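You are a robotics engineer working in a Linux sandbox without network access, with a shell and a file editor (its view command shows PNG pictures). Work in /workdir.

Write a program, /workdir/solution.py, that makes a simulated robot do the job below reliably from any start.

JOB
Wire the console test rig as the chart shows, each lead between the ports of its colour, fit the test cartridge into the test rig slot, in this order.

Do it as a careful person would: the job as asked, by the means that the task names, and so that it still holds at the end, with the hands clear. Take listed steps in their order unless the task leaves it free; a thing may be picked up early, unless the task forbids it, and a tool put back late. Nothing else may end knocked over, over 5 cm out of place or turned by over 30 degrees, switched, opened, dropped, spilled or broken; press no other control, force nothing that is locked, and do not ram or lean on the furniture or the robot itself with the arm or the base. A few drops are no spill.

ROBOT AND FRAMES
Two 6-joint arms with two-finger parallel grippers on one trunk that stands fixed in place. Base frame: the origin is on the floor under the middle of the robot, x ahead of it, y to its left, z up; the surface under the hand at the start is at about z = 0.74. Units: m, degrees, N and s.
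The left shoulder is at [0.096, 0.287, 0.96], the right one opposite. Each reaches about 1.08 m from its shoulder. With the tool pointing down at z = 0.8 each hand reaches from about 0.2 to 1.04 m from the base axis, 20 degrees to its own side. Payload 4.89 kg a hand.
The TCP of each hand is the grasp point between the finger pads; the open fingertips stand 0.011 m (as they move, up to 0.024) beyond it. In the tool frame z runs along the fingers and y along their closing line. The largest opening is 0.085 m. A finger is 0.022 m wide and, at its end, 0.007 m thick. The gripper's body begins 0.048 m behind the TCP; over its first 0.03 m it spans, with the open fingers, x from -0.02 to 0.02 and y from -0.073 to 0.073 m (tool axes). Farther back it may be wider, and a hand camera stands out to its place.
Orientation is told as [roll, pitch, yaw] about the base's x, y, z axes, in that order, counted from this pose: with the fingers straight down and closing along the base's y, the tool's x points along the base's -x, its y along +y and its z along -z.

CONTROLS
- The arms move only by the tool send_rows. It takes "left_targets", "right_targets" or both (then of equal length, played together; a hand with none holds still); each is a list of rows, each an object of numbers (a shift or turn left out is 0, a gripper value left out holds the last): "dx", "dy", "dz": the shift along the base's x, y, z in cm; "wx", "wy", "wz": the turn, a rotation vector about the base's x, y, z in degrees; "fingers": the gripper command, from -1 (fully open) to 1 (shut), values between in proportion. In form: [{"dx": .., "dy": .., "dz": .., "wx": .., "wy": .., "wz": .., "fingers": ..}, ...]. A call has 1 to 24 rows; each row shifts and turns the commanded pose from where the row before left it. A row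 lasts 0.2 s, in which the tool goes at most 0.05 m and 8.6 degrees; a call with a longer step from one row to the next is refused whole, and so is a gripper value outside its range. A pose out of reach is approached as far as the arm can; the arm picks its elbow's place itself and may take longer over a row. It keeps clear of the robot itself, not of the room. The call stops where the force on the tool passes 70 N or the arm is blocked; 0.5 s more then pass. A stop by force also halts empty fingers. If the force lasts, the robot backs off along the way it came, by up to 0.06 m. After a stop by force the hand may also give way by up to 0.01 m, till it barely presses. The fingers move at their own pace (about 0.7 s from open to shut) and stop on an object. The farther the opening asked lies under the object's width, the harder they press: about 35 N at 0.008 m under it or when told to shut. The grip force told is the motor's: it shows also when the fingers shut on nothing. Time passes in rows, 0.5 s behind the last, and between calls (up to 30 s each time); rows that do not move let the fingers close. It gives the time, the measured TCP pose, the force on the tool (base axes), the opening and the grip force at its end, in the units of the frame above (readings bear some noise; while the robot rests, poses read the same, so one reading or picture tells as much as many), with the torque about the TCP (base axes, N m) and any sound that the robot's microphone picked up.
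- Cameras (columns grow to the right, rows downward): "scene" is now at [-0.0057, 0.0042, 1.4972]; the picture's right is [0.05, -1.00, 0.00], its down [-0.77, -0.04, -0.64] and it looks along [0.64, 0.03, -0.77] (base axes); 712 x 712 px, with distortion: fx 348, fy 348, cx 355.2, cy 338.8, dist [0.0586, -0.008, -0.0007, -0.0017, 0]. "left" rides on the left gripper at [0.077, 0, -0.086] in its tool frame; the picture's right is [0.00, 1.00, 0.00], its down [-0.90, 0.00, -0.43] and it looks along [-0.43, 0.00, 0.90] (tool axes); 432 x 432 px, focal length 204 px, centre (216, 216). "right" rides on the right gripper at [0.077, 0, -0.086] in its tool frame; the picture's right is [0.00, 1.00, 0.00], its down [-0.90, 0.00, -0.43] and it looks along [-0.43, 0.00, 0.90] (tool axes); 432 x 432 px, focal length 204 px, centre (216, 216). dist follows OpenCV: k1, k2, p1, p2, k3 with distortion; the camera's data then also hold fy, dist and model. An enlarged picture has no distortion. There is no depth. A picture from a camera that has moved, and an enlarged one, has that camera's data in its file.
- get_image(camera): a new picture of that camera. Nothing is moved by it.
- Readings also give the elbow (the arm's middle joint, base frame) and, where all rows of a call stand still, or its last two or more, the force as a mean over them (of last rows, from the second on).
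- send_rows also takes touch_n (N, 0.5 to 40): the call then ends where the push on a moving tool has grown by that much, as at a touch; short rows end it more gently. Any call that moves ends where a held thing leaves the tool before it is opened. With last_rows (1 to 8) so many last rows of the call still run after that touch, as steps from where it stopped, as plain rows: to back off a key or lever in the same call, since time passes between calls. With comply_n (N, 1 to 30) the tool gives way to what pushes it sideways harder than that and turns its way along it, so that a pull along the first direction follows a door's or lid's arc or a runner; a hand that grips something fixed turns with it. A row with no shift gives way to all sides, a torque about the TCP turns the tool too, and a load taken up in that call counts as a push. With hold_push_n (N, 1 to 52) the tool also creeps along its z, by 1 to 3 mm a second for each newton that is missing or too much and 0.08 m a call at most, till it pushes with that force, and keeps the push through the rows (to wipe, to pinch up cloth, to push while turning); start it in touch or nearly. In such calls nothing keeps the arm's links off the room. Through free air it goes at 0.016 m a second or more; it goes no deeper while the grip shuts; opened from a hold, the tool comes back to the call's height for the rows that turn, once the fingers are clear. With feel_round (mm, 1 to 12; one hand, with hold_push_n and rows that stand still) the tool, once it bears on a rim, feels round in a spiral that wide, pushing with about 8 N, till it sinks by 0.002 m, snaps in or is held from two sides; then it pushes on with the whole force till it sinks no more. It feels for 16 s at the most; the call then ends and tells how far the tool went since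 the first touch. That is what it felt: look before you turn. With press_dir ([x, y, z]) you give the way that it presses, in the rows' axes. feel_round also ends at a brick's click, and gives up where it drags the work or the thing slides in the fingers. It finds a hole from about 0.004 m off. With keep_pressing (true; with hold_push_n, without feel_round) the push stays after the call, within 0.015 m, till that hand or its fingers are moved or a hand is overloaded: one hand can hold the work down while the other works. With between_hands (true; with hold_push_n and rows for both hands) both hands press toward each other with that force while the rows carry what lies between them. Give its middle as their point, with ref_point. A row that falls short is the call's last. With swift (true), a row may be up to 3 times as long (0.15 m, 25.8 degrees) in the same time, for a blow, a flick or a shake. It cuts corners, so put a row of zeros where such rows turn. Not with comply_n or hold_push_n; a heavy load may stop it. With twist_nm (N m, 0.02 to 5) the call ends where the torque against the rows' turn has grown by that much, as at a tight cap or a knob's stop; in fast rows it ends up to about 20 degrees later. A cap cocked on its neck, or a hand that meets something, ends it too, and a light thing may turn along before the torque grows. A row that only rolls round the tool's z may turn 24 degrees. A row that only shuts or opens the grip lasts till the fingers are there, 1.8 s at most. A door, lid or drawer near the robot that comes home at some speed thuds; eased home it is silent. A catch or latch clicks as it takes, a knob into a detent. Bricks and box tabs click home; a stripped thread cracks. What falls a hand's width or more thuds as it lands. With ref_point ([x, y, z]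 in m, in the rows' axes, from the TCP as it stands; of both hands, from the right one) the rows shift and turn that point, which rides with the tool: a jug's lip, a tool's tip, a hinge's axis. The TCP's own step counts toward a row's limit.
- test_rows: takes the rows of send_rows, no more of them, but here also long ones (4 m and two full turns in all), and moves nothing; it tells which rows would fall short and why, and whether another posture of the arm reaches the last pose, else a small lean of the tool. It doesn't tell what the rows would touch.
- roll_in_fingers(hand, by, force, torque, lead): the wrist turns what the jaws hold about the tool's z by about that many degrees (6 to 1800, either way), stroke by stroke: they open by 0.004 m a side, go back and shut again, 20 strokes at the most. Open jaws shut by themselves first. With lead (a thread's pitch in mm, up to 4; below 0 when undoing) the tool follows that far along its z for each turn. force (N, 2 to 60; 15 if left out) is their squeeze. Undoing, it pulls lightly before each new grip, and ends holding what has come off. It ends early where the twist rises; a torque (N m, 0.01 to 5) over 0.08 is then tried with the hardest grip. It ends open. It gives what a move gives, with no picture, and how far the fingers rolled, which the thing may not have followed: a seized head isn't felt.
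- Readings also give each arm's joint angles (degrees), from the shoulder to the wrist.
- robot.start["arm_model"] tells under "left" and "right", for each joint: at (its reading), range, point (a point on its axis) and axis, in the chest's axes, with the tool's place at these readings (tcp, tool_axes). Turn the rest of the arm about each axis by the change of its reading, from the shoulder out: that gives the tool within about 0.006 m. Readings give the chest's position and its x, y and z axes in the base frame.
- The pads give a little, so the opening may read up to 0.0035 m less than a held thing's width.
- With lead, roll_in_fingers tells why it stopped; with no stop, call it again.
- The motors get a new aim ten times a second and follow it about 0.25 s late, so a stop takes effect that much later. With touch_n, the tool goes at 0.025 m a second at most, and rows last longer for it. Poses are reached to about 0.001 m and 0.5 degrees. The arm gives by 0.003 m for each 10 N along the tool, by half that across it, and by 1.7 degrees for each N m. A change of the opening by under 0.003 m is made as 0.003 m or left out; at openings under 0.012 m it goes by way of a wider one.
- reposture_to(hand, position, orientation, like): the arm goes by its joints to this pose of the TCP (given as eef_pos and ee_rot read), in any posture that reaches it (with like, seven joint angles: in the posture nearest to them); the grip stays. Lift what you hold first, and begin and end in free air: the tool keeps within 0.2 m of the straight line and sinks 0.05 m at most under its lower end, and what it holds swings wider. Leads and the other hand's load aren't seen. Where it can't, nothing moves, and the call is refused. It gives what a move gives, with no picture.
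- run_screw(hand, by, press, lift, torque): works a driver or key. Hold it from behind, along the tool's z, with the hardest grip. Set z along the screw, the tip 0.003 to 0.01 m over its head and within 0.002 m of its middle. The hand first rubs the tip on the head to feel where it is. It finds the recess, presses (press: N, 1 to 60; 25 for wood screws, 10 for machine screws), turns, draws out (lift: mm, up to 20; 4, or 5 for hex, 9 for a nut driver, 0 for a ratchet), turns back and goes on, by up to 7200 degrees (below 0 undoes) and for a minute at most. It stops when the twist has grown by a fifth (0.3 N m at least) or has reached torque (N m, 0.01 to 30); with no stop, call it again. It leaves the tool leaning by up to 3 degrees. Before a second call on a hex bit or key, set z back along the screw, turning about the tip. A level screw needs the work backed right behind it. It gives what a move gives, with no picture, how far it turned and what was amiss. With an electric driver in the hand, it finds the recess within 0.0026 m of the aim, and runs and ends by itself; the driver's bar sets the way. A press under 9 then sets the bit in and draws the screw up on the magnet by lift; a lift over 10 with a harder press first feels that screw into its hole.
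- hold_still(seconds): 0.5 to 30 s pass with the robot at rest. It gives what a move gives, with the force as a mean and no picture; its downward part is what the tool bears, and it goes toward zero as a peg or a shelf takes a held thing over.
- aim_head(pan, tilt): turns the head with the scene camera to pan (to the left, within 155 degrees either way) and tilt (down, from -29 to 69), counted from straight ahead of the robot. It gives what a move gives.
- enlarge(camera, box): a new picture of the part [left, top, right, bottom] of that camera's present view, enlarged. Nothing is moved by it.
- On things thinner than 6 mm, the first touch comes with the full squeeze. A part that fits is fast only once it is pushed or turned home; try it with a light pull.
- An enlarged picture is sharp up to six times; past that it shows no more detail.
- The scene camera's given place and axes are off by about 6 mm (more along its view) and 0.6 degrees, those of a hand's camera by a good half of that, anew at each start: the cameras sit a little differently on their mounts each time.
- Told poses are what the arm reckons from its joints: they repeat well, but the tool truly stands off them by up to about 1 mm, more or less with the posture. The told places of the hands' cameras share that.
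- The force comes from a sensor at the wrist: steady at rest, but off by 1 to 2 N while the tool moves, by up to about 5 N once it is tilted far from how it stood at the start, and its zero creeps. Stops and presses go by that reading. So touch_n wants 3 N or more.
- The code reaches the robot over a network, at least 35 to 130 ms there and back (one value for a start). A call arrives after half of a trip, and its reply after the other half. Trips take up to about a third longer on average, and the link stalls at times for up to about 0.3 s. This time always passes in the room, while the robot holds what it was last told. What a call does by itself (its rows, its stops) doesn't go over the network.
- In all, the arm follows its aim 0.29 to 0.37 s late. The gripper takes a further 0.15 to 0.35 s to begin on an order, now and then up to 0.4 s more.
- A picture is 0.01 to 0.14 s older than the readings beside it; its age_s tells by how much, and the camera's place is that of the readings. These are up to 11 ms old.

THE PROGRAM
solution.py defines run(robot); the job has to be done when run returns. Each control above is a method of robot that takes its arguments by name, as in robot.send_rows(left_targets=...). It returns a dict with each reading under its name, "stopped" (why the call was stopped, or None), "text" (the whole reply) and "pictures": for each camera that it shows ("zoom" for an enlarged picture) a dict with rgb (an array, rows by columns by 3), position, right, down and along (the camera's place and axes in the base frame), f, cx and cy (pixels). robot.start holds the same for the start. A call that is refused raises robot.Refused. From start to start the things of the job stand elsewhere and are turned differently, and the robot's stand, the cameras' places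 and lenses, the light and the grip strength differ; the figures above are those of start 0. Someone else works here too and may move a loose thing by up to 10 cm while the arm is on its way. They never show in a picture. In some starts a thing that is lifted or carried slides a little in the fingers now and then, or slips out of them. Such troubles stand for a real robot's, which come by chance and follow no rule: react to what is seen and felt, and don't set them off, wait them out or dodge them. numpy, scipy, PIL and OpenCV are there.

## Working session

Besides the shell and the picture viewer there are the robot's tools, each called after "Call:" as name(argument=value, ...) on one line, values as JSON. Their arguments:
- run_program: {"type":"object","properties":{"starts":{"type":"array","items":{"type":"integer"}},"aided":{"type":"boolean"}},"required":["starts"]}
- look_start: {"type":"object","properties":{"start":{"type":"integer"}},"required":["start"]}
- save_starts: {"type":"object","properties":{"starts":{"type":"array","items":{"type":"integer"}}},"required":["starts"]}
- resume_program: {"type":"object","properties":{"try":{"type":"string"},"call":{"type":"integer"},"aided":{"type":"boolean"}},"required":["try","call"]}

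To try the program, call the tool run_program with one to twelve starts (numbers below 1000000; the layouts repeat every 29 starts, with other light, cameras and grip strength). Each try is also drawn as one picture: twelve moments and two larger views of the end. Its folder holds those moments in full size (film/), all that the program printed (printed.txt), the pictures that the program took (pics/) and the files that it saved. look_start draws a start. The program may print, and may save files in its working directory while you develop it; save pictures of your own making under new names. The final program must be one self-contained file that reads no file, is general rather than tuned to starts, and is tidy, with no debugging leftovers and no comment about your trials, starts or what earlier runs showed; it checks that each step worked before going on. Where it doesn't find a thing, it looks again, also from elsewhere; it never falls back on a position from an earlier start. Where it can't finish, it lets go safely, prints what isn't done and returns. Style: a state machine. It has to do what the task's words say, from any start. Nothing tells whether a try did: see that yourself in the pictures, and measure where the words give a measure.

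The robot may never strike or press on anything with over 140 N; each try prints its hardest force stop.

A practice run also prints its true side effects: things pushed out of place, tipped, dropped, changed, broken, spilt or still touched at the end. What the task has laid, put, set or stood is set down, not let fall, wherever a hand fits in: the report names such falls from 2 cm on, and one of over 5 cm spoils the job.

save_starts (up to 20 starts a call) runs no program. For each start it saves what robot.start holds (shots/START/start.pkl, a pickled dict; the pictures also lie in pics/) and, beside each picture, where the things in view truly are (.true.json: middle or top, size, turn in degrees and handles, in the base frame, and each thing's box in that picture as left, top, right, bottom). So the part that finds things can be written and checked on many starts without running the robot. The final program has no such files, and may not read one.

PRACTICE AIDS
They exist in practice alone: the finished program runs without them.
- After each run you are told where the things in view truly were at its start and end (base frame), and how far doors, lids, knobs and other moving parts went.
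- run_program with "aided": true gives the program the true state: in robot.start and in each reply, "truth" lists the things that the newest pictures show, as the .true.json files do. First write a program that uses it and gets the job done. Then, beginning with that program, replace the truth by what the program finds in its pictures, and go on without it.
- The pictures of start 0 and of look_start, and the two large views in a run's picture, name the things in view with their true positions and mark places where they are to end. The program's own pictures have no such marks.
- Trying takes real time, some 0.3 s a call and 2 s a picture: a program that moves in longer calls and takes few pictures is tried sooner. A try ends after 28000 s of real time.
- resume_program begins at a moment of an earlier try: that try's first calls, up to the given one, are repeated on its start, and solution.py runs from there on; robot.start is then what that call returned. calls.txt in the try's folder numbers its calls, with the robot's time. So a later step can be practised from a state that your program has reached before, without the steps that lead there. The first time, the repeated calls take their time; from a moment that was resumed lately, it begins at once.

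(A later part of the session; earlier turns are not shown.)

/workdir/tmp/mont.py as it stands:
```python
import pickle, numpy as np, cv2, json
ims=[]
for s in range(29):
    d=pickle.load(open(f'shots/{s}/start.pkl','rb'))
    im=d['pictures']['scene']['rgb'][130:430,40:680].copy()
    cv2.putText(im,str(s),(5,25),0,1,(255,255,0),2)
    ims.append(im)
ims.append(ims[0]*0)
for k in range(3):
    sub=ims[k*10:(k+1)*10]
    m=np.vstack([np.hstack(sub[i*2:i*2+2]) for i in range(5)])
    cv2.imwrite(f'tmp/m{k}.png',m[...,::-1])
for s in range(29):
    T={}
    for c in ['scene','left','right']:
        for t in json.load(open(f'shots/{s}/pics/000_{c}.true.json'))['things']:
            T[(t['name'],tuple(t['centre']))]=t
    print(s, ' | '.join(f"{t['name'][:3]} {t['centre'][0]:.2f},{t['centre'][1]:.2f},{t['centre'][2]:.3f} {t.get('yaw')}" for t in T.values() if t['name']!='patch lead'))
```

```bash
cd /workdir; cat dev/mont.py; ls runs/029_start475/pics | grep png | wc -l; cat dev/p6_job.py
```

```text
import sys,glob,cv2,numpy as np,os
def mont(files,out,cols=3,size=432):
    ims=[]
    for f in files:
        im=cv2.imread(f); im=cv2.resize(im,(size,size),interpolation=cv2.INTER_AREA)
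        cv2.putText(im,os.path.basename(f)[:-4],(3,15),0,0.5,(0,255,255),1); ims.append(im)
    while len(ims)%cols: ims.append(ims[0]*0)
    cv2.imwrite(out,np.vstack([np.hstack(ims[i:i+cols]) for i in range(0,len(ims),cols)]))
if __name__=='__main__':
    run=sorted(glob.glob(f'runs/{sys.argv[1]}*'))[-1]
    cols=int(sys.argv[2]); size=int(sys.argv[3])
    fs=sorted(glob.glob(run+'/pics/*.png'),key=lambda f:int(os.path.basename(f).split('_')[0]))
    sel=[]
    for a in sys.argv[4:]:
        lo,hi=(map(int,a.split('-')) if '-' in a else (int(a),int(a)))
        sel+=[f for f in fs if lo<=int(os.path.basename(f).split('_')[0])<=hi]
    mont(sel,'tmp/a.png',cols,size); print(run,len(sel))
129

# ------------------------------------------------------------------ the job

LANE_X = -0.080            # leads are carried and laid along this strip in front of the rig
HANG_Z = 1.100             # a lead that is held this high hangs clear of the bench
OVERHANG = 0.080           # it hangs down this far behind the front of a plug that is held level
HOVER_Z = 0.815            # a plug that is held this high passes over the seated ones
LANDING = 0.235            # a laid lead's free plug ends about this far from the seated one
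MOST_PIVOT = 9.0           # a plug that seems to have turned farther in the fingers is misread
MAX_TURNS = 14             # how often the work on one lead, or on the cartridge, may be taken up
FREE_SPOT = point(0.040, 0.520, BENCH_Z)       # beside the rig, and clear once the leads are wired


@dataclass
class Lead:
    """What is known of one lead."""
    colour: str
    seated: list = field(default_factory=list)     # the ports (their y) in which its plugs sit
    layings: list = field(default_factory=list)    # the ways (first port and trail) in which it was laid
    reached: list = field(default_factory=list)    # the places at which a hand has gone for its plugs
    place: np.ndarray = None                       # roughly where a loose plug of it lies
    turns: int = 0                                 # how often the work on it was taken up
    hindrance: float = 0.0                         # how much other leads were seen to be in its way
    cord_grips: int = 0                            # how often it was to be taken by its cord

    @property
    def least_pitch(self):
        """The gripper has to lean back farther from the taller units: the monitor and the supply."""
        return {"blue": 15.0, "black": 8.0}.get(self.colour, 5.0)

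    @property
    def free_ports(self):
        return [y for y in PORTS[self.colour] if y not in self.seated]

    def tries_at(self, plug):
        """How often a hand has gone for a plug where it now lies."""
        return sum(np.linalg.norm(plug.front - place) < 0.01 for place in self.reached)


class Job:
    """The state machine. Each state is a method that does one step and returns the next state."""

    def __init__(self, robot):
        self.robot = robot
        self.hands = Hand(robot, "left"), Hand(robot, "right")
        self.leads = [Lead(colour) for colour in ("blue", "red", "white", "yellow", "black")]
        self.scene_frame = Frame()
        self.hand = None           # the hand at work; the other one is parked
        self.lead = None           # the lead at work
        self.plug = None           # its plug that is to be taken
        self.footing = None        # where the fingers can stand to take it
        self.hold = None           # how it sits in the fingers
        self.port = None           # the y of the port that it goes to
        self.trail = 1             # the side of that port (1: left) on which the rest of the lead lies
        self.pushes = 0            # how often it has been pushed in vain
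        self.redone = []           # the ports whose plugs looked loose and were put in anew
        self.cartridge_place = np.mean(STORED_CARTRIDGE, axis=0)
        self.cartridge = None      # its pose as last seen
        self.grasp = None          # how it sits in the fingers
        self.cartridge_turns = 0
        self.surveys = 0
        self.trouble = None

    def run(self):
        state = self.survey
        while state:
            LOG('state', state.__name__, self)
            try:
                state = state()
            except self.robot.Refused as refusal:
                state = None if state == self.give_up else self.fail(f"a call was refused ({refusal})")

    def fail(self, trouble):
        self.trouble = trouble
        return self.give_up

    def use(self, hand):
        """Make a hand the one at work (or none), with the other one out of the way."""
        if self.hand and self.hand is not hand:
            self.hand.park()
        self.hand = hand

    def hand_for(self, *poses):
        """A hand that reaches the poses, if possible the one at work, else the nearer one."""
        able = [hand for hand in self.hands if all(map(hand.reaches, poses))]
        if self.hand in able:
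            return self.hand
        return min(able or self.hands, key=lambda hand: hand.bearing(poses[0])[1])

    # ---- finding the rig

    def scene_view(self, place, size):
        """An enlarged view of the head's camera round a place. Both hands should be parked."""
        whole = View(self.robot.get_image(camera="scene")["pictures"]["scene"], self.scene_frame)
        middle = np.clip(whole.project(place), size / 2, len(whole.rgb) - size / 2)
        box = [float(v) for v in np.r_[middle - size / 2, middle + size / 2]]
        return View(self.robot.enlarge(camera="scene", box=box)["pictures"]["zoom"], self.scene_frame)

    def survey(self):
        """Find the rig roughly with the head's camera."""
        self.surveys += 1
        if self.surveys > 4:
            return self.fail("the rig was not found")
        for hand in self.hands:
            hand.park()
        self.hand, self.scene_frame = None, Frame()
        for attempt, (pan, x, size) in enumerate(((0, 0.68, 320), (0, 0.68, 240), (15, 0.6, 400), (-15, 0.8, 400))):
            if attempt:
                self.robot.aim_head(pan=pan, tilt=48)
            frame = find_rig(self.scene_view(point(x, x * np.tan(np.radians(pan)), PORT_Z), size))
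            if frame:
                self.scene_frame = frame
                return self.calibrate
        return self.survey

    def calibrate(self):
        """With each hand, measure the rig's place and the camera's mount from views of the ports."""
        for hand in self.hands:
            self.use(hand)
            hand.set_frame(self.scene_frame)
            sightings = self.sight_ports() if self.sight_rig() else []
            if len(sightings) < 6:
                return self.survey
            frame, mount, misses = adjust(hand.frame, sightings)
            LOG('calib', hand.name, frame, mount, misses)
            if np.median(misses) > 0.0008:
                return self.survey
            hand.set_frame(frame)
            hand.mount = mount
            hand.grip(WIDE_OPENING)
        self.spot_leads()
        return self.choose_lead

    def sight_rig(self):
        """Find the rig roughly with the hand's camera. False if it was not found."""
        hand, middle = self.hand, port_at(0.015)
        for distance, pitch in ((0.26, 25), (0.32, 20), (0.24, 35)):
            hand.travel(hand.viewpoint(middle, distance, 0.0, pitch), opening=MAX_OPENING)
            frame = find_rig(hand.look(middle, 300))
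            if frame:
                hand.set_frame(hand.frame.then(frame))
                return True
        return False

    def sight_ports(self):
        """Sightings (picture, port y, pixel) of the ports from several sides."""
        hand, sightings = self.hand, []
        for y, yaw, pitch in ((0.0, 0, 45), (0.1, -35, 30), (0.1, 35, 30), (-0.05, 0, 20)):
            middle = port_at(y * hand.side + 0.02)
            hand.move(hand.viewpoint(middle, 0.22, yaw * hand.side, pitch).shifted(-0.02 * X))
            view = hand.look(middle, 240)
            found = [(port, find_port(view, port)) for ports in PORTS.values() for port in ports]
            sightings += [(view.picture, port, pixel) for port, pixel in found if pixel is not None]
        return sightings

    def spot_leads(self):
        """Note roughly where the leads' loose plugs lie, with the head's camera."""
        self.use(None)
        places = [point(0.08, y, BENCH_Z) for y in (0.5, 0.0, -0.5)]
        plans = [Plan(self.scene_view(place, 220), place, half=360) for place in places]
        for lead in self.leads:
            plugs = [plug for plan in plans for plug in plan.plugs(lead.colour, 0.6)] if lead.free_ports else []
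            if plugs:
                lead.place = max(plugs, key=lambda plug: plug.score).front
            LOG('spot', lead.colour, lead.place)

    # ---- taking a plug

    def choose_lead(self):
        """Take up the first lead that is not yet wired."""
        self.lead = next((lead for lead in self.leads if lead.free_ports), None)
        if not self.lead:
            return self.check_wiring
        self.lead.turns += 1
        if self.lead.turns > MAX_TURNS:
            return self.fail(f"the {self.lead.colour} lead could not be plugged in")
        return self.find_plug

    def search_places(self):
        """Places at which to look for the lead's loose plugs, the likeliest first."""
        if self.lead.place is not None:
            yield self.lead.place
        self.spot_leads()
        if self.lead.place is not None:
            yield self.lead.place
        if not self.lead.seated:
            for side in (1, -1):
                for x, y in ((0.22, 0.50), (0.02, 0.56), (-0.18, 0.54), (LANE_X, 0.30), (LANE_X, 0.08)):
                    yield point(x, y * side, LYING_Z)

    def look_down(self, place):
        """A plan of the bench round a place, from a hand's camera."""
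        middle = open_place(place)
        self.use(self.hand_for(Pose(middle + 0.15 * Z), *self.port_poses()))
        self.hand.travel(self.hand.overview(middle, 0.23 if self.lead.seated else 0.28), opening=WIDE_OPENING)
        return Plan(self.hand.look(middle + 0.02 * X, 230), middle)

    def search_plans(self):
        """Plans of each likely place in turn, and of where the lead's cord runs from there."""
        for place in self.search_places():
            plan = self.look_down(place - (0.02 if self.lead.seated else 0.085) * X)
            yield plan
            farther = plan.way_on(self.lead.colour)
            if farther is not None:
                yield self.look_down(farther)

    def find_plug(self):
        """Look down on the lead till a loose plug is found, and choose the one to take."""
        lead = self.lead
        for plan in self.search_plans():
            plugs = [plug for plug in plan.plugs(lead.colour) if plug.score > SURE]
            LOG('found', plugs, plan)
            if plugs:
                break
        else:
            return self.lay_anew()
        lead.place = plugs[0].front
        plugs = [plug for plug in plugs if self.hold_for(plug)]
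        self.plug = max(plugs, key=lambda plug: self.ease(plug, plan), default=None)
        self.footing = self.plug and plan.footing(self.plug, lead.colour)
        if not lead.seated and self.let_go_first(plan):
            return self.choose_lead
        is_last_resort = len(lead.layings) > 2 if lead.seated else lead.cord_grips > 0
        is_promising = self.plug and lead.tries_at(self.plug) < 2 and (self.footing or is_last_resort)
        return self.sight_plug if is_promising else self.lay_anew()

    def lay_anew(self):
        """No plug can be taken where it lies: move the lead by its seated plug, or else by its cord."""
        if not self.lead.seated:
            return self.take_cord
        self.port = self.lead.seated[0]
        return self.unplug

    def port_poses(self):
        """Poses that the hand needs to put the lead's second plug in; none for the first."""
        if not self.lead.seated:
            return []
        y = self.lead.free_ports[0]
        return [Hold.usual(15.0).pose(port_at(y)), Pose(point(LANE_X, y, HOVER_Z), 80.0, 10.0)]

    def let_go_first(self, plan):
        """Put the lead behind a less hindered loose lead that is in its way. False if there is none."""
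        lead, on_top = self.lead, plan.lead_across(self.lead.colour)
        hindrance = bool(on_top) + (10 * self.footing[0] if self.footing else 2)
        lead.hindrance = max(lead.hindrance, hindrance)
        near = np.linalg.norm(plan.places - lead.place, axis=-1) < 0.04
        for other in self.leads:
            in_the_way = other.colour == on_top or (not self.footing and plan.pieces(other.colour)[near].sum() > 100)
            if in_the_way and not other.seated and other.hindrance < hindrance:
                self.leads.remove(other)
                self.leads.insert(self.leads.index(lead), other)
                return True
        return False

    def hold_for(self, plug, least_pitch=None):
        """The most upright hold with which the hand can take a plug, or None."""
        if least_pitch is None:
            least_pitch = self.lead.least_pitch + max(plug.pitch, 0.0)
        for pitch in np.arange(least_pitch, 41.0, 5.0):
            pose = self.grasp_pose(plug, Hold.usual(pitch))
            if all(self.hand.reaches(pose.shifted(z * Z)) for z in (0.0, 0.05)) and pose.clearance() > 0.003:
                return Hold.usual(pitch)
        return None

    def grasp_pose(self, plug, hold):
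        return self.hand.within_wrist_range(hold.pose(point(*plug.front[:2], LYING_Z), plug.yaw))

    def ease(self, plug, plan):
        """Untried plugs with room beside them are the easiest to take, then those nearer the rig's middle."""
        back, opening = plan.footing(plug, self.lead.colour) or (0.06, 0.0)
        return ((opening - back) / 2 - 0.03 * self.lead.tries_at(plug)
                - 0.0003 * self.hold_for(plug).level - 0.01 * abs(plug.front[1]))

    def sight_plug(self):
        """Stand the hand over the plug and measure it from close by."""
        hand, colour = self.hand, self.lead.colour
        self.lead.reached.append(self.plug.front)
        hand.travel(self.grasp_pose(self.plug, self.hold_for(self.plug)).shifted(0.05 * Z))
        view = hand.look(self.plug.at(-0.012), 110)
        flat, _, _ = fit_plug(self.plug, colour, view, (0.003, 0.002, 4.0))
        fits = fit_ends(flat, colour, view, resting=True), flat
        plug = next((fit for fit in fits if is_borne_out(fit, colour, view) and self.hold_for(fit)), None)
        LOG('close', self.plug, plug or flat, plug is not None, plug is not flat, view)
        self.plug = plug
        return self.take_plug if plug else self.choose_lead

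    def take_plug(self):
        """Stand the fingers on the bench beside the plug and grip it.
< truncated lines 308-419 >
... in self.search_plans():
            holds = [(stretch, self.hold_for(stretch, 0.0)) for stretch in plan.stretches(lead.colour)]
            holds = [(stretch, hold) for stretch, hold in holds if hold]
            LOG('stretches', len(holds))
            if holds:
                break
        else:
            return self.choose_lead
        stretch, self.hold = min(holds, key=lambda pair: pair[1].level)
        hand, pose = self.hand, self.grasp_pose(stretch, self.hold)
        hand.travel(pose.shifted(0.05 * Z))
        hand.touch_down(pose, WIDE_OPENING)
        hand.grip(0.0)
        LOG('cord', pose, hand.width, hand.actual.position - pose.position)
        return self.spread_lead if hand.width > 0.001 else self.put_down

    def spread_lead(self):
        """Lift the lead by its cord and lay it out beside the rig, held aslant so that its plugs land apart."""
        hand = self.hand
        beside, yaw = (BOARD[1][1] + 0.065) * hand.side, 70.0 * hand.side
        y = self.lift_lead()
        LOG('cord', hand.width)
        carrying = [Pose(point(x, beside, HANG_Z), yaw) for x in (LANE_X, 0.04)]
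        laying = [Pose(point(x, beside, z), yaw)
                  for x, z in ((0.04, 0.95), (-0.04, 0.85), (-0.11, BENCH_Z + FINGERTIP + 0.012))]
        hand.move(self.hanging(LANE_X, y), *carrying, smoothing=5)
        hand.move(*laying, speed=0.1, smoothing=3)
        LOG('cord', hand.width)
        self.put_down()
        self.lead.place = point(0.04, beside, LYING_Z)
        return self.choose_lead

    def recover(self):
        """The plug has left the fingers: look for it where it fell."""
        if not self.lead.seated:
            self.lead.place = point(*self.hand.pose.position[:2], LYING_Z) - 0.04 * X
        self.hand.move(self.hand.pose.at_least(TRAVEL_Z), opening=WIDE_OPENING)
        self.hold = None
        return self.choose_lead

    # ---- putting a plug in

    def check_hold(self):
        """Point the plug along the lane, where the bench is behind it, and see how it sits."""
        hand, colour = self.hand, self.lead.colour
        place = point(LANE_X, self.port + 0.03 * self.trail, HOVER_Z)
        pitch = np.clip(self.hold.level - 15.0, 10.0, 25.0)
        hand.move(pose_with(self.hold.front, place, -80.0 * self.trail, pitch), speed=0.12)
        if not self.holds_plug():
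            return self.recover
        guess = self.hold.plug(hand.actual)
        view = hand.look(guess.at(-0.015), 80)
        fits = fit_ends(guess, colour, view), fit_plug(guess, colour, view, (0.003, 0.001, 1.0))[0]
        likely = [fit for fit in fits if abs(fit.pitch - guess.pitch) < MOST_PIVOT]
        plug = next((fit for fit in likely if is_borne_out(fit, colour, view, least_sides=0.0)), None)
        LOG('inhand', guess, plug or guess, plug is not None, plug is fits[0], view, self)
        if plug:
            self.hold = Hold.of(plug, hand.actual)
        elif self.lead.turns < MAX_TURNS / 2:
            return self.put_down
        stands_out = self.hold.pose(port_at(self.port)).clearance() > 0.001
        return self.sight_port if stands_out else self.put_down

    def sight_port(self):
        """See the port from close by, for the rig may have shifted."""
        hand, port = self.hand, port_at(self.port)
        for side in (self.trail, -self.trail):
            beside = point(-0.045, self.port + 0.06 * side, HOVER_Z)
            hand.move(pose_with(self.hold.front, beside, 0.0, 20.0), speed=0.12)
            view = hand.look(port, 90)
            pixel = find_port(view, self.port)
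            LOG('port', None if pixel is None else view.at_height(pixel, PORT_Z) - port)
            if pixel is not None:
                hand.set_frame(hand.frame.then(Frame(view.at_height(pixel, PORT_Z) - port)))
                return self.push_plug
        self.put_down()
        return self.choose_lead if self.sight_slot() else self.survey

    def push_plug(self):
        """Push the plug home: straight at first, and after a miss by feel. Then try it with a light pull."""
        hand = self.hand
        port, pin = port_at(self.port), PIN_LENGTH[self.lead.colour]
        nose_up = (1.0, 4.0, 8.0)[self.pushes]
        tip = self.hold.front + pin * tool_axes(0.0, self.hold.level)[0]

        def tip_at(x):
            return pose_with(tip, port + x * X, 0.0, self.hold.level + nose_up)

        before = tip_at(-0.012)
        hand.move(before.shifted((HOVER_Z - PORT_Z) * Z), before, speed=0.08)
        hand.settle()
        hand.move(tip_at(-0.003), speed=0.03)
        if not self.holds_plug():
            return self.recover
        hand.sounds = ""
        if self.pushes:
            hand.feel_in(X, 24)
        else:
            hand.move(tip_at(pin + 0.012), speed=0.008, touch_n=22)
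        LOG('pushed', hand.sounds, self.hold.plug(hand.actual).front - port, hand.read('force'), self)
        if hand.is_fast(-X):
            return self.release_plug
        hand.shift(-(pin + 0.012) * X, speed=0.03)
        hand.shift((HOVER_Z - PORT_Z) * Z, speed=0.08)
        self.pushes += 1
        return self.check_hold if self.pushes < 3 else self.put_down

    def release_plug(self):
        self.hand.grip(WIDE_OPENING)
        self.hand.shift(0.05 * Z - 0.01 * X, speed=0.08)
        self.lead.seated.append(self.port)
        self.hold = None
        return self.choose_lead

    def unplug(self):
        """Draw the plug out of its port, to put it in anew."""
        lead = self.lead
        self.hold, self.pushes = Hold.usual(lead.least_pitch), 0
        pose = self.hold.pose(port_at(self.port))
        self.use(self.hand_for(pose))
        hand = self.hand
        hand.travel(pose.shifted(0.03 * Z), opening=WIDE_OPENING)
        hand.move(pose, touch_n=5)
        hand.grip(0.0)
        lead.seated.remove(self.port)
        if not self.holds_plug():
            return self.recover
        hand.shift(-(PIN_LENGTH[lead.colour] + 0.02) * X, speed=0.02)
        return self.raise_plug if lead.seated else self.lay_lead

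    def check_wiring(self):
        """Look down on the plugs, and put in anew any that stands out farther than its neighbours."""
        for middle in sorted((0.25, 0.10, -0.07, -0.23), key=lambda y: -y * self.hand.side):
            place = port_at(middle) - 0.03 * X
            self.use(self.hand_for(Pose(port_at(middle) + 0.18 * Z)))
            self.hand.travel(self.hand.viewpoint(place, 0.26))
            view = self.hand.look(place, 140)
            plugs = [(lead, y, gap_at_port(y, lead.colour, view))
                     for lead in self.leads for y in lead.seated if abs(y - middle) < 0.07]
            least = np.clip(min(gap for _, _, gap in plugs), 0.0, 0.005)
            LOG('wiring', view, middle, [gap for _, _, gap in plugs])
            for lead, y, gap in plugs:
                if gap > least + 0.004 and self.redone.count(y) < 2:
                    self.lead, self.port, lead.place = lead, y, point(LANE_X, y, LYING_Z)
                    self.redone.append(y)
                    return self.unplug
        return self.find_cartridge

    # ---- the cartridge

    def sight_slot(self):
        """Measure the rig's place anew by the slot, seen from above. False if that was not found."""
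        hand = self.hand
        for distance in (0.22, 0.28):
            hand.travel(hand.viewpoint(SLOT, distance))
            frame = find_slot(hand.look(SLOT, 130))
            LOG('slot', frame and (frame.to_base(SLOT) - SLOT, frame.yaw))
            if frame:
                hand.set_frame(hand.frame.then(frame))
                return True
        return False

    def cartridge_places(self):
        """Places at which to look for the cartridge, the likeliest first."""
        yield self.cartridge_place
        self.use(None)
        view = self.scene_view(point(0.0, 0.25, PORT_Z), 300)
        pixels = cartridge_pixels(view)
        if pixels is not None:
            yield view.at_height(pixels.mean(axis=0), PORT_Z)
        for x, y in ((0.08, 0.50), (0.12, 0.28), (0.12, 0.05), (-0.10, 0.10), (-0.10, 0.40)):
            yield point(x, y, PORT_Z)

    def find_cartridge(self):
        """Measure the slot, then look down on likely places till the cartridge is seen."""
        self.cartridge_turns += 1
        if self.cartridge_turns > MAX_TURNS:
            return self.fail("the cartridge could not be fitted")
        hand = self.hands[0]
        self.use(hand)
        self.sight_slot()
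        for place in self.cartridge_places():
            self.use(hand)
            hand.travel(hand.overview(place, 0.28), opening=MAX_OPENING)
            view = hand.look(place, 260)
            pixels = cartridge_pixels(view)
            if pixels is not None:
                self.cartridge_place = view.at_height(pixels.mean(axis=0), 0.81)
                return self.sight_cartridge
        return self.find_cartridge if self.cartridge_turns < 3 else self.fail("the cartridge was not found")

    def sight_cartridge(self):
        """Look at the cartridge from above and from its sides, till its pose and its label are seen."""
        hand, place = self.hand, self.cartridge_place
        views, self.cartridge = [], None
        for yaw, pitch in ((0, 0), (90, 35), (0, 35), (-90, 35), (-150, 30), (150, 30)):
            pose = hand.viewpoint(place, 0.22, yaw, pitch)
            if not hand.reaches(pose) or pose.clearance(WIRED_RIG, MAX_OPENING) < 0.02:
                continue
            hand.travel(pose)
            view = hand.look(place, 170)
            if cartridge_pixels(view) is not None:
                views.append(view)
                self.cartridge = fit_cartridge(views) if len(views) > 1 else None
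            if self.cartridge:
                place = self.cartridge.middle
                if self.cartridge.label_seen:
                    break
        self.cartridge_place = place
        LOG('cartridge', self.cartridge)
        return self.take_cartridge if self.cartridge else self.find_cartridge

    def standing_pose(self, grasp):
        """A pose in which the hand can stand the cartridge on the free spot, or None."""
        for yaw in (0, -45, 45, -90, 90, -135, 135):
            pose = grasp.standing(FREE_SPOT, yaw)
            poses = pose, pose.backed_off(0.05), pose.at_least(TRAVEL_Z)
            if all(map(self.hand.reaches, poses)) and pose.clearance(WIRED_RIG, grasp.opening) > 0.006:
                return pose
        return None

    def take_cartridge(self):
        """Grip the cartridge by its top if it stands upright; else so that it can be turned."""
        hand = self.hand
        grasp = next(filter(self.standing_pose, grasps(self.cartridge, hand)), None)
        LOG('grasp', grasp)
        if not grasp:
            return self.fail("the fingers can't get at the cartridge")
        hand.travel(grasp.pose.backed_off(0.05), opening=grasp.opening)
        if not self.cartridge.shows_in(hand.look(self.cartridge.middle, 200)):
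            return self.find_cartridge
        hand.settle()
        if not hand.move(grasp.pose, touch_n=4):
            hand.move(hand.pose.backed_off(0.002))
        hand.grip(0.0)
        self.grasp = grasp
        short = (grasp.pose.position - hand.actual.position) @ grasp.pose.axes[:, 2]
        LOG('taken', hand.width, short)
        if not self.holds_cartridge() or short > 0.008:
            return self.release_cartridge(self.find_cartridge)
        grasp.foot = (grasp.pose.carries(grasp.foot) - hand.actual.position) @ hand.actual.axes * (1, 0, 1)
        return self.stand_cartridge if grasp.slot_yaw is None else self.push_cartridge

    def holds_cartridge(self):
        return abs(self.hand.width - self.grasp.width) < 0.004

    def release_cartridge(self, next_state):
        """Open the fingers and draw them clear, then go on with the given state."""
        hand = self.hand
        hand.grip(self.grasp.opening)
        hand.move(hand.pose.backed_off(0.05), speed=0.06)
        self.cartridge_place = hand.pose.carries(0.09 * Z)
        self.cartridge_place[2] = PORT_Z
        self.grasp = None
        return next_state

    def stand_cartridge(self):
        """Stand the cartridge on the bench beside the rig, to take it anew from there."""
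        hand, pose = self.hand, self.standing_pose(self.grasp)
        hand.travel(pose.shifted(0.025 * Z), speed=0.1)
        if self.holds_cartridge():
            hand.move(pose.shifted(-0.008 * Z), speed=0.01, touch_n=4)
        return self.release_cartridge(self.find_cartridge)

    def push_cartridge(self):
        """Carry the cartridge to the slot and push it home: straight at first, and after a miss by feel."""
        hand, grasp = self.hand, self.grasp
        over = hand.within_wrist_range(grasp.standing(SLOT + 0.02 * Z, grasp.slot_yaw))
        lifted = hand.pose.shifted(0.02 * Z).at_least(over.position[2])
        hand.move(lifted, Pose(lifted.position, over.yaw), over, speed=0.1)
        if not self.holds_cartridge():
            return self.release_cartridge(self.find_cartridge)
        hand.settle()
        hand.move(over)
        hand.sounds = ""
        hand.move(over.shifted(-(0.02 + SLOT_DEPTH + 0.009) * Z), speed=0.01, touch_n=24)
        LOG('cpush', hand.sounds, hand.actual.carries(grasp.foot) - SLOT, hand.read('force'))
        if "snap" not in hand.sounds and self.holds_cartridge():
            hand.move(hand.actual.shifted(0.003 * Z), speed=0.02)
            hand.feel_in(-Z, 26)
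            LOG('cfeel', hand.sounds, hand.actual.carries(grasp.foot) - SLOT, hand.read('force'))
        if hand.is_fast(Z):
            return self.release_cartridge(self.check_cartridge)
        hand.move(over, speed=0.03)
        return self.stand_cartridge if self.holds_cartridge() else self.release_cartridge(self.find_cartridge)

    def check_cartridge(self):
        """See from the front that the cartridge stands in the slot and shows its label."""
        fitted = Cartridge(SLOT + (CARTRIDGE_SIZE[2] / 2 - SLOT_DEPTH) * Z, np.eye(3))
        for pitch in (35, 50):
            self.hand.travel(self.hand.viewpoint(fitted.middle, 0.24, 0.0, pitch), opening=MAX_OPENING)
            contrast = fitted.label_contrast(self.hand.look(fitted.middle, 130))
            LOG('label', contrast)
            if contrast > 0.35:
                return self.finish
        return self.find_cartridge

    # ---- the end

    def finish(self):
        self.use(None)
        print("Done: the rig is wired and the cartridge is fitted.")

    def give_up(self):
        """Let go safely, clear the hands away and tell what is left."""
        if self.hold:
            self.put_down()
        if self.grasp:
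            self.stand_cartridge()
        self.use(None)
        left = [f"the {lead.colour} lead" for lead in self.leads if lead.free_ports] + ["the cartridge"]
        print(f"Stopped, as {self.trouble}. Not done: {', '.join(left)}.")


def run(robot):
    Job(robot).run()
```

View /workdir/runs/029_start475/film.png

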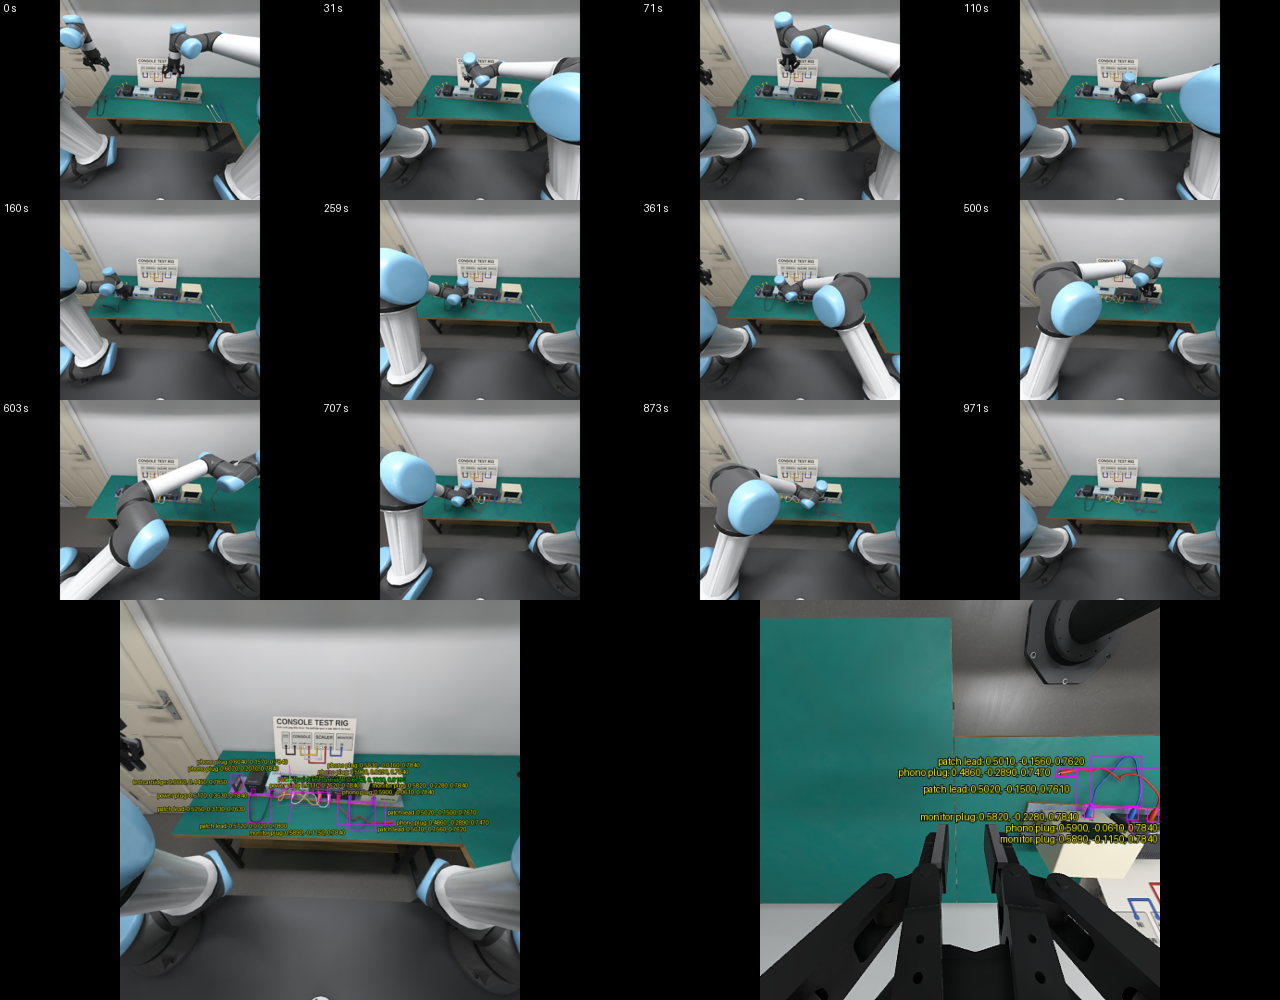

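```bash
cd /workdir && sed -n 305,425p dev/p6_job.py; ls runs/029_start475/pics | grep png | tr '\n' ' '; cat dev/tail.py; cat dev/build.sh
```

```text
        self.hold = Hold.of(plug, hand.actual)
        self.hold.front[1] = 0.0
        self.pushes = 0
        LOG('gripped', plug, (back, opening), hand.actual.position - pose.position, hand.width, self.hold)
        if not self.holds_plug():
            return self.put_down
        return self.raise_plug if self.lead.seated else self.lay_lead

    def raise_plug(self):
        """Lift the second plug of a lead over the seated ones."""
        self.port = self.lead.free_ports[0]
        self.trail = np.sign(self.lead.seated[0] - self.port)
        self.hand.shift((HOVER_Z + 0.015 - self.hold.plug(self.hand.pose).front[2]) * Z, speed=0.12)
        return self.check_hold

    def holds_plug(self):
        return 0.009 < self.hand.width < 0.0145

    def put_down(self):
        """Set down on the bench whatever the fingers hold, and let go."""
        hand = self.hand
        if hand.width > 0.002:
            pose = hand.pose
            if pose.position[2] > BOARD_Z + FINGERTIP:
                y = self.lead.seated[0] - 0.2 * self.trail if self.lead.seated else pose.position[1]
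                pose = self.hold.pose(point(LANE_X, y, LYING_Z), -60 * self.trail)
                hand.move(pose.at_least(hand.pose.position[2]), pose.shifted(0.02 * Z), speed=0.12)
                hand.move(pose.shifted(0.005 * Z), pose.shifted(-0.003 * Z), speed=0.012, touch_n=4)
            self.lead.place = pose.position
        hand.grip(WIDE_OPENING)
        hand.shift(0.06 * Z, speed=0.1)
        self.hold = None
        return self.choose_lead

    # ---- laying a lead

    def choose_port(self):
        """Choose the first plug's port, and the side on which the free plug lands clear of wired leads."""
        wired = [PORTS[lead.colour] for lead in self.leads if not lead.free_ports]

        def cost(choice):
            port, trail = choice
            landing = port + trail * LANDING
            room = min([max(landing - left, right - landing) for left, right in wired] + [0.045])
            has_to_cross = (sum(PORTS[self.lead.colour]) - 2 * port) * trail < 0
            reached = (self.hand.reaches(self.hold.pose(port_at(port)))
                       and self.hand.reaches(Pose(point(LANE_X, port + 0.05 * trail, HOVER_Z), -80.0 * trail, 10.0))
                       and self.hand.reaches(self.hanging(LANE_X, landing)))
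            LOG('choice', choice, room, reached)
            return (-max(room, 0.0) + 0.01 * has_to_cross - 0.005 * trail + (not reached)
                    + 0.006 * self.lead.layings.count(choice))

        self.port, self.trail = min(product(self.lead.free_ports, (1, -1)), key=cost)
        self.lead.layings.append((self.port, self.trail))

    def hanging(self, x, y, z=HANG_Z):
        """A pose in which the held plug is at y and z, and the rest of its lead hangs down at x."""
        for nose_up in np.arange(0.0, 60.0 - self.hold.level, 5.0):
            pose = self.hold.pose(point(x + OVERHANG * np.cos(np.radians(nose_up)) ** 2, y, z), 0.0, nose_up)
            if self.hand.reaches(pose):
                break
        return pose

    def lift_lead(self):
        """Lift the held lead clear of the bench, and of the board if it lies beside that. Gives its y."""
        hand = self.hand
        x, y, _ = self.hold.plug(hand.pose).at(-0.1)
        if x > BOARD[0][0] - 0.1 and abs(y) > BOARD[1][1] - 0.1:
            y = np.sign(y) * max(abs(y), BOARD[1][1] + 0.06)
        hand.move(hand.pose.shifted(0.05 * Z), self.hanging(x, y), speed=0.16, smoothing=5)
        return y

    def lay_lead(self):
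        """Lift the lead clear, carry it round the board and draw its free end along the lane."""
        hand = self.hand
        self.choose_port()
        y = self.lift_lead()
        lane = LANE_X - (0.025, 0.045, 0.01)[(len(self.lead.layings) - 1) % 3]
        laying = [self.hanging(lane, self.port + self.trail * beside, z)
                  for beside, z in ((0.31, HANG_Z), (0.30, 1.02), (0.21, 0.98), (0.12, 0.91))]
        if self.holds_plug():
            hand.move(self.hanging(lane, y), laying[0], smoothing=5)
        if not self.holds_plug():
            return self.recover
        self.lead.place = point(LANE_X - 0.02, self.port + LANDING * self.trail, LYING_Z)
        LOG('hang', self)
        hand.move(*laying[1:], speed=0.1, smoothing=3)
        return self.check_hold

    def take_cord(self):
        """Look for a free stretch of the loose lead's cord, and grip that."""
        lead = self.lead
        lead.cord_grips += 1
        if lead.cord_grips > 3:
            return self.fail(f"no {lead.colour} plug could be found and taken")
        for plan in self.search_plans():
            holds = [(stretch, self.hold_for(stretch, 0.0)) for stretch in plan.stretches(lead.colour)]
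            holds = [(stretch, hold) for stretch, hold in holds if hold]
            LOG('stretches', len(holds))
            if holds:
                break
        else:
            return self.choose_lead
        stretch, self.hold = min(holds, key=lambda pair: pair[1].level)
        hand, pose = self.hand, self.grasp_pose(stretch, self.hold)
        hand.travel(pose.shifted(0.05 * Z))
        hand.touch_down(pose, WIDE_OPENING)
        hand.grip(0.0)
        LOG('cord', pose, hand.width, hand.actual.position - pose.position)
        return self.spread_lead if hand.width > 0.001 else self.put_down

    def spread_lead(self):
        """Lift the lead by its cord and lay it out beside the rig, held aslant so that its plugs land apart."""
        hand = self.hand
        beside, yaw = (BOARD[1][1] + 0.065) * hand.side, 70.0 * hand.side
        y = self.lift_lead()
        LOG('cord', hand.width)
        carrying = [Pose(point(x, beside, HANG_Z), yaw) for x in (LANE_X, 0.04)]
        laying = [Pose(point(x, beside, z), yaw)
                  for x, z in ((0.04, 0.95), (-0.04, 0.85), (-0.11, BENCH_Z + FINGERTIP + 0.012))]
        hand.move(self.hanging(LANE_X, y), *carrying, smoothing=5)
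000_left.png 000_right.png 000_scene.png 004_scene.png 005_zoom.png 007_zoom.png 010_zoom.png 012_zoom.png 015_zoom.png 017_zoom.png 023_zoom.png 025_zoom.png 027_zoom.png 030_zoom.png 032_zoom.png 036_scene.png 037_zoom.png 038_scene.png 039_zoom.png 040_scene.png 041_zoom.png 043_zoom.png 046_zoom.png 058_zoom.png 060_zoom.png 072_zoom.png 074_zoom.png 083_zoom.png 085_zoom.png 098_zoom.png 100_zoom.png 102_zoom.png 114_zoom.png 116_zoom.png 126_zoom.png 129_zoom.png 137_zoom.png 139_zoom.png 149_zoom.png 151_zoom.png 162_zoom.png 164_zoom.png 174_zoom.png 176_zoom.png 184_zoom.png 186_zoom.png 198_zoom.png 200_zoom.png 210_zoom.png 212_zoom.png 222_zoom.png 224_zoom.png 232_zoom.png 234_zoom.png 246_zoom.png 248_zoom.png 258_zoom.png 260_zoom.png 270_zoom.png 272_zoom.png 281_zoom.png 283_zoom.png 293_zoom.png 295_zoom.png 301_zoom.png 303_zoom.png 305_scene.png 306_zoom.png 307_scene.png 308_zoom.png 309_scene.png 310_zoom.png 312_zoom.png 314_zoom.png 324_zoom.png 326_zoom.png 334_zoom.png 336_zoom.png 345_zoom.png 347_zoom.png 360_zoom.png 362_zoom.png 372_zoom.png 374_zoom.png 383_zoom.png 385_zoom.png 393_zoom.png 395_zoom.png 397_zoom.png 403_zoom.png 405_zoom.png 408_zoom.png 415_zoom.png 417_zoom.png 419_zoom.png 425_zoom.png 427_zoom.png 429_zoom.png 437_zoom.png 439_zoom.png 441_zoom.png 447_zoom.png 449_zoom.png 459_zoom.png 461_zoom.png 470_zoom.png 472_zoom.png 481_zoom.png 483_zoom.png 485_zoom.png 491_zoom.png 493_zoom.png 495_zoom.png 503_zoom.png 505_zoom.png 507_zoom.png 513_zoom.png 515_zoom.png 524_zoom.png 527_zoom.png 536_zoom.png 538_zoom.png 545_zoom.png 547_zoom.png 549_zoom.png 556_zoom.png 558_zoom.png 567_zoom.png 569_zoom.png 

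# ======== dev logging
import pickle, traceback
RECORD = []
TRUTH = [None]
np.set_printoptions(precision=4, suppress=True, linewidth=200)
class Spy:
    def __init__(s, robot): s._r = robot; s.start = robot.start; s.Refused = robot.Refused; s.n = 0; s.t = 0; s.texts = []
    def __getattr__(s, name):
        f = getattr(s._r, name)
        def call(**kw):
            r = f(**kw); s.n += 1; s.t = r.get('time_s', s.t)
            if r.get('truth') and r.get('pictures'): TRUTH[0] = r['truth']
            if 'heard' in r['text']: note('heard', r['text'].partition('heard:')[2].strip().split('\n')[0][:40])
            if r.get('stopped') and 'as was asked' not in r['stopped']: note('STOP', r['stopped'][:200])
            s.texts.append((s.n, name, r['text']))
            return r
        return call
SPY = [None]; JOB = [None]; LINES = []
def note(*a):
    LINES.append(f'{SPY[0].n:3d} {SPY[0].t:5.1f} ' + ' '.join(str(x) for x in a))
def mm(v): return str((np.asarray(v) * 1000).round(1))
def true_plugs(hand, colour):
    out = []
    for t in TRUTH[0] or []:
        if 'plug' in t['name']:
            p = Plug(hand.frame.to_rig(np.array(t['centre'])), wrap(t['yaw'] + 90 - hand.frame.yaw), t['tilt'] - 90)
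            for q in (p, Plug(p.front, wrap(p.yaw + 180), p.pitch)):
                out.append(Plug(q.at((0.036 - PIN_LENGTH[colour]) / 2), q.yaw, q.pitch))
    return out
def versus(plug):
    j = JOB[0]; T = true_plugs(j.hand, j.lead.colour)
    if not T: return ''
    t = min(T, key=lambda t: np.linalg.norm(t.front - plug.front))
    return f'err{mm((plug.front - t.front) @ turn(plug.yaw))} dyaw {wrap(plug.yaw - t.yaw):.1f} dpitch {plug.pitch - t.pitch:.1f} (true {t.pitch})'
def P(p): return f'({p.front[0]:.3f},{p.front[1]:.3f},{p.front[2]:.4f} y{p.yaw:.0f} p{p.pitch:.1f} s{p.score:.2f})'
def slim(v): return dict(position=v.picture['position'], frame=(JOB[0].hand.frame.origin, JOB[0].hand.frame.yaw), mount=JOB[0].hand.mount)
def PP(p): return (p.front.copy(), p.yaw, p.pitch)
def LOG(kind, *a):
    j = JOB[0]
    if kind == 'state':
        JOB[0] = j = a[1]; note('==', a[0], j.lead.colour if j.lead else '', j.hand.name if j.hand else '')
    elif kind == 'move':
        if (not a[1] and 'touch_n' not in a[6]) or (a[1] and np.linalg.norm(a[3]) > 0.003): note('MOVE', a[0], a[1], mm(a[3]), round(a[4], 1), a[5])
    elif kind == 'settle': note('settle', mm(a[0]), a[1].round(1))
    elif kind == 'calib': note('calib', a[0], a[1].origin, round(a[1].yaw, 2), mm(a[2]), len(a[3]), mm([np.median(a[3]), a[3].max()]))
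    elif kind == 'spot': note('spot', a[0], a[1])
    elif kind == 'found':
        note('found', [P(p) + ' room ' + ('%.0f/%.0f' % tuple(np.array(a[1].footing(p, j.lead.colour)) * 1000) if a[1].footing(p, j.lead.colour) else '0/0') for p in a[0]], a[1].lead_across(j.lead.colour))
        RECORD.append(dict(kind=kind, colour=j.lead.colour, view=slim(a[1].view), plugs=[PP(p) for p in a[0]], truth=[PP(p) for p in true_plugs(j.hand, j.lead.colour)], middle=a[1].places[200, 200]))
    elif kind == 'close':
        note('close', P(a[1]), round(a[2], 2), round(a[3], 2), versus(a[1]))
        RECORD.append(dict(kind=kind, colour=j.lead.colour, view=slim(a[4]), guess=PP(a[0]), truth=[PP(p) for p in true_plugs(j.hand, j.lead.colour)]))
    elif kind == 'gripped': note('gripped', versus(a[0]), 'footing', mm(a[1]), 'off', mm(a[2]), 'w', a[3], 'hold', mm(a[4].front), round(a[4].level, 1))
    elif kind == 'inhand':
        note('inhand moved', mm((a[1].front - a[0].front) @ turn(a[0].yaw)), f'p {a[1].pitch - a[0].pitch:.1f} ({a[1].pitch:.1f})', round(a[2], 2), round(a[3], 2), versus(a[1]), 'w', j.hand.width, 'port', j.port, j.trail)
        RECORD.append(dict(kind=kind, colour=j.lead.colour, view=slim(a[4]), guess=PP(a[0]), truth=[PP(p) for p in true_plugs(j.hand, j.lead.colour)]))
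    elif kind == 'port': note('port', None if a[0] is None else mm(a[0]))
    elif kind == 'pushed': note('pushed', a[0], mm(a[1]), a[2])
    elif kind == 'wiring': note('gaps', mm(a[2])); RECORD.append(dict(kind=kind, view=slim(a[0]), middle=a[1], truth=[(t['name'], j.hand.frame.to_rig(np.array(t['centre']))) for t in TRUTH[0] or [] if 'plug' in t['name']]))
    elif kind == 'cartridge':
        t = [(j.hand.frame.to_rig(np.array(t['centre'])), t['tilt']) for t in TRUTH[0] or [] if 'cartridge' in t['name']]
        note(kind, a[0] and (a[0].middle, a[0].axes.T.round(2).tolist(), a[0].label_seen), t)
    elif kind in ('cand', 'hang', 'collar', 'choice'): pass
    else: note(kind, *a)
def run(robot):
    SPY[0] = Spy(robot)
    try:
        globals().get('Trial', Job)(SPY[0]).run()
    except Exception:
        traceback.print_exc(); LINES.append(traceback.format_exc())
    finally:
        open('log.txt', 'w').write('\n'.join(LINES) + '\n'); pickle.dump((RECORD, SPY[0].texts), open('out.pkl', 'wb'))
        states = [l.split()[3] for l in LINES if ' == ' in l]
        print({s: states.count(s) for s in ('survey', 'find_plug', 'sight_plug', 'take_plug', 'push_plug', 'put_down', 'recover', 'unplug', 'find_cartridge', 'stand_cartridge') if s in states})
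#!/bin/bash
# build.sh [final | extra tail files]
cd /workdir
if [ "$1" = final ]; then
python3 - <<'P'
import glob,re
parts=[re.sub(r'(?m)^ *LOG\(.*\n','',open(f).read()).strip('\n') for f in sorted(glob.glob('dev/p[0-9]*_*.py'))]
open('solution.py','w').write(re.sub(r'\n{4,}','\n\n\n','\n\n\n'.join(parts))+'\n')
P
else cat dev/p[0-9]*_*.py dev/tail.py "$@" > solution.py; fi
python3 -m py_compile solution.py && wc -l solution.py
```

```bash
cd /workdir && python3 dev/mont.py 029_start475 6 300 83-151 && cp tmp/a.png tmp/b.png && python3 dev/mont.py 029_start475 6 300 301-303 312-441
```

```text
runs/029_start475 13
runs/029_start475 31
```

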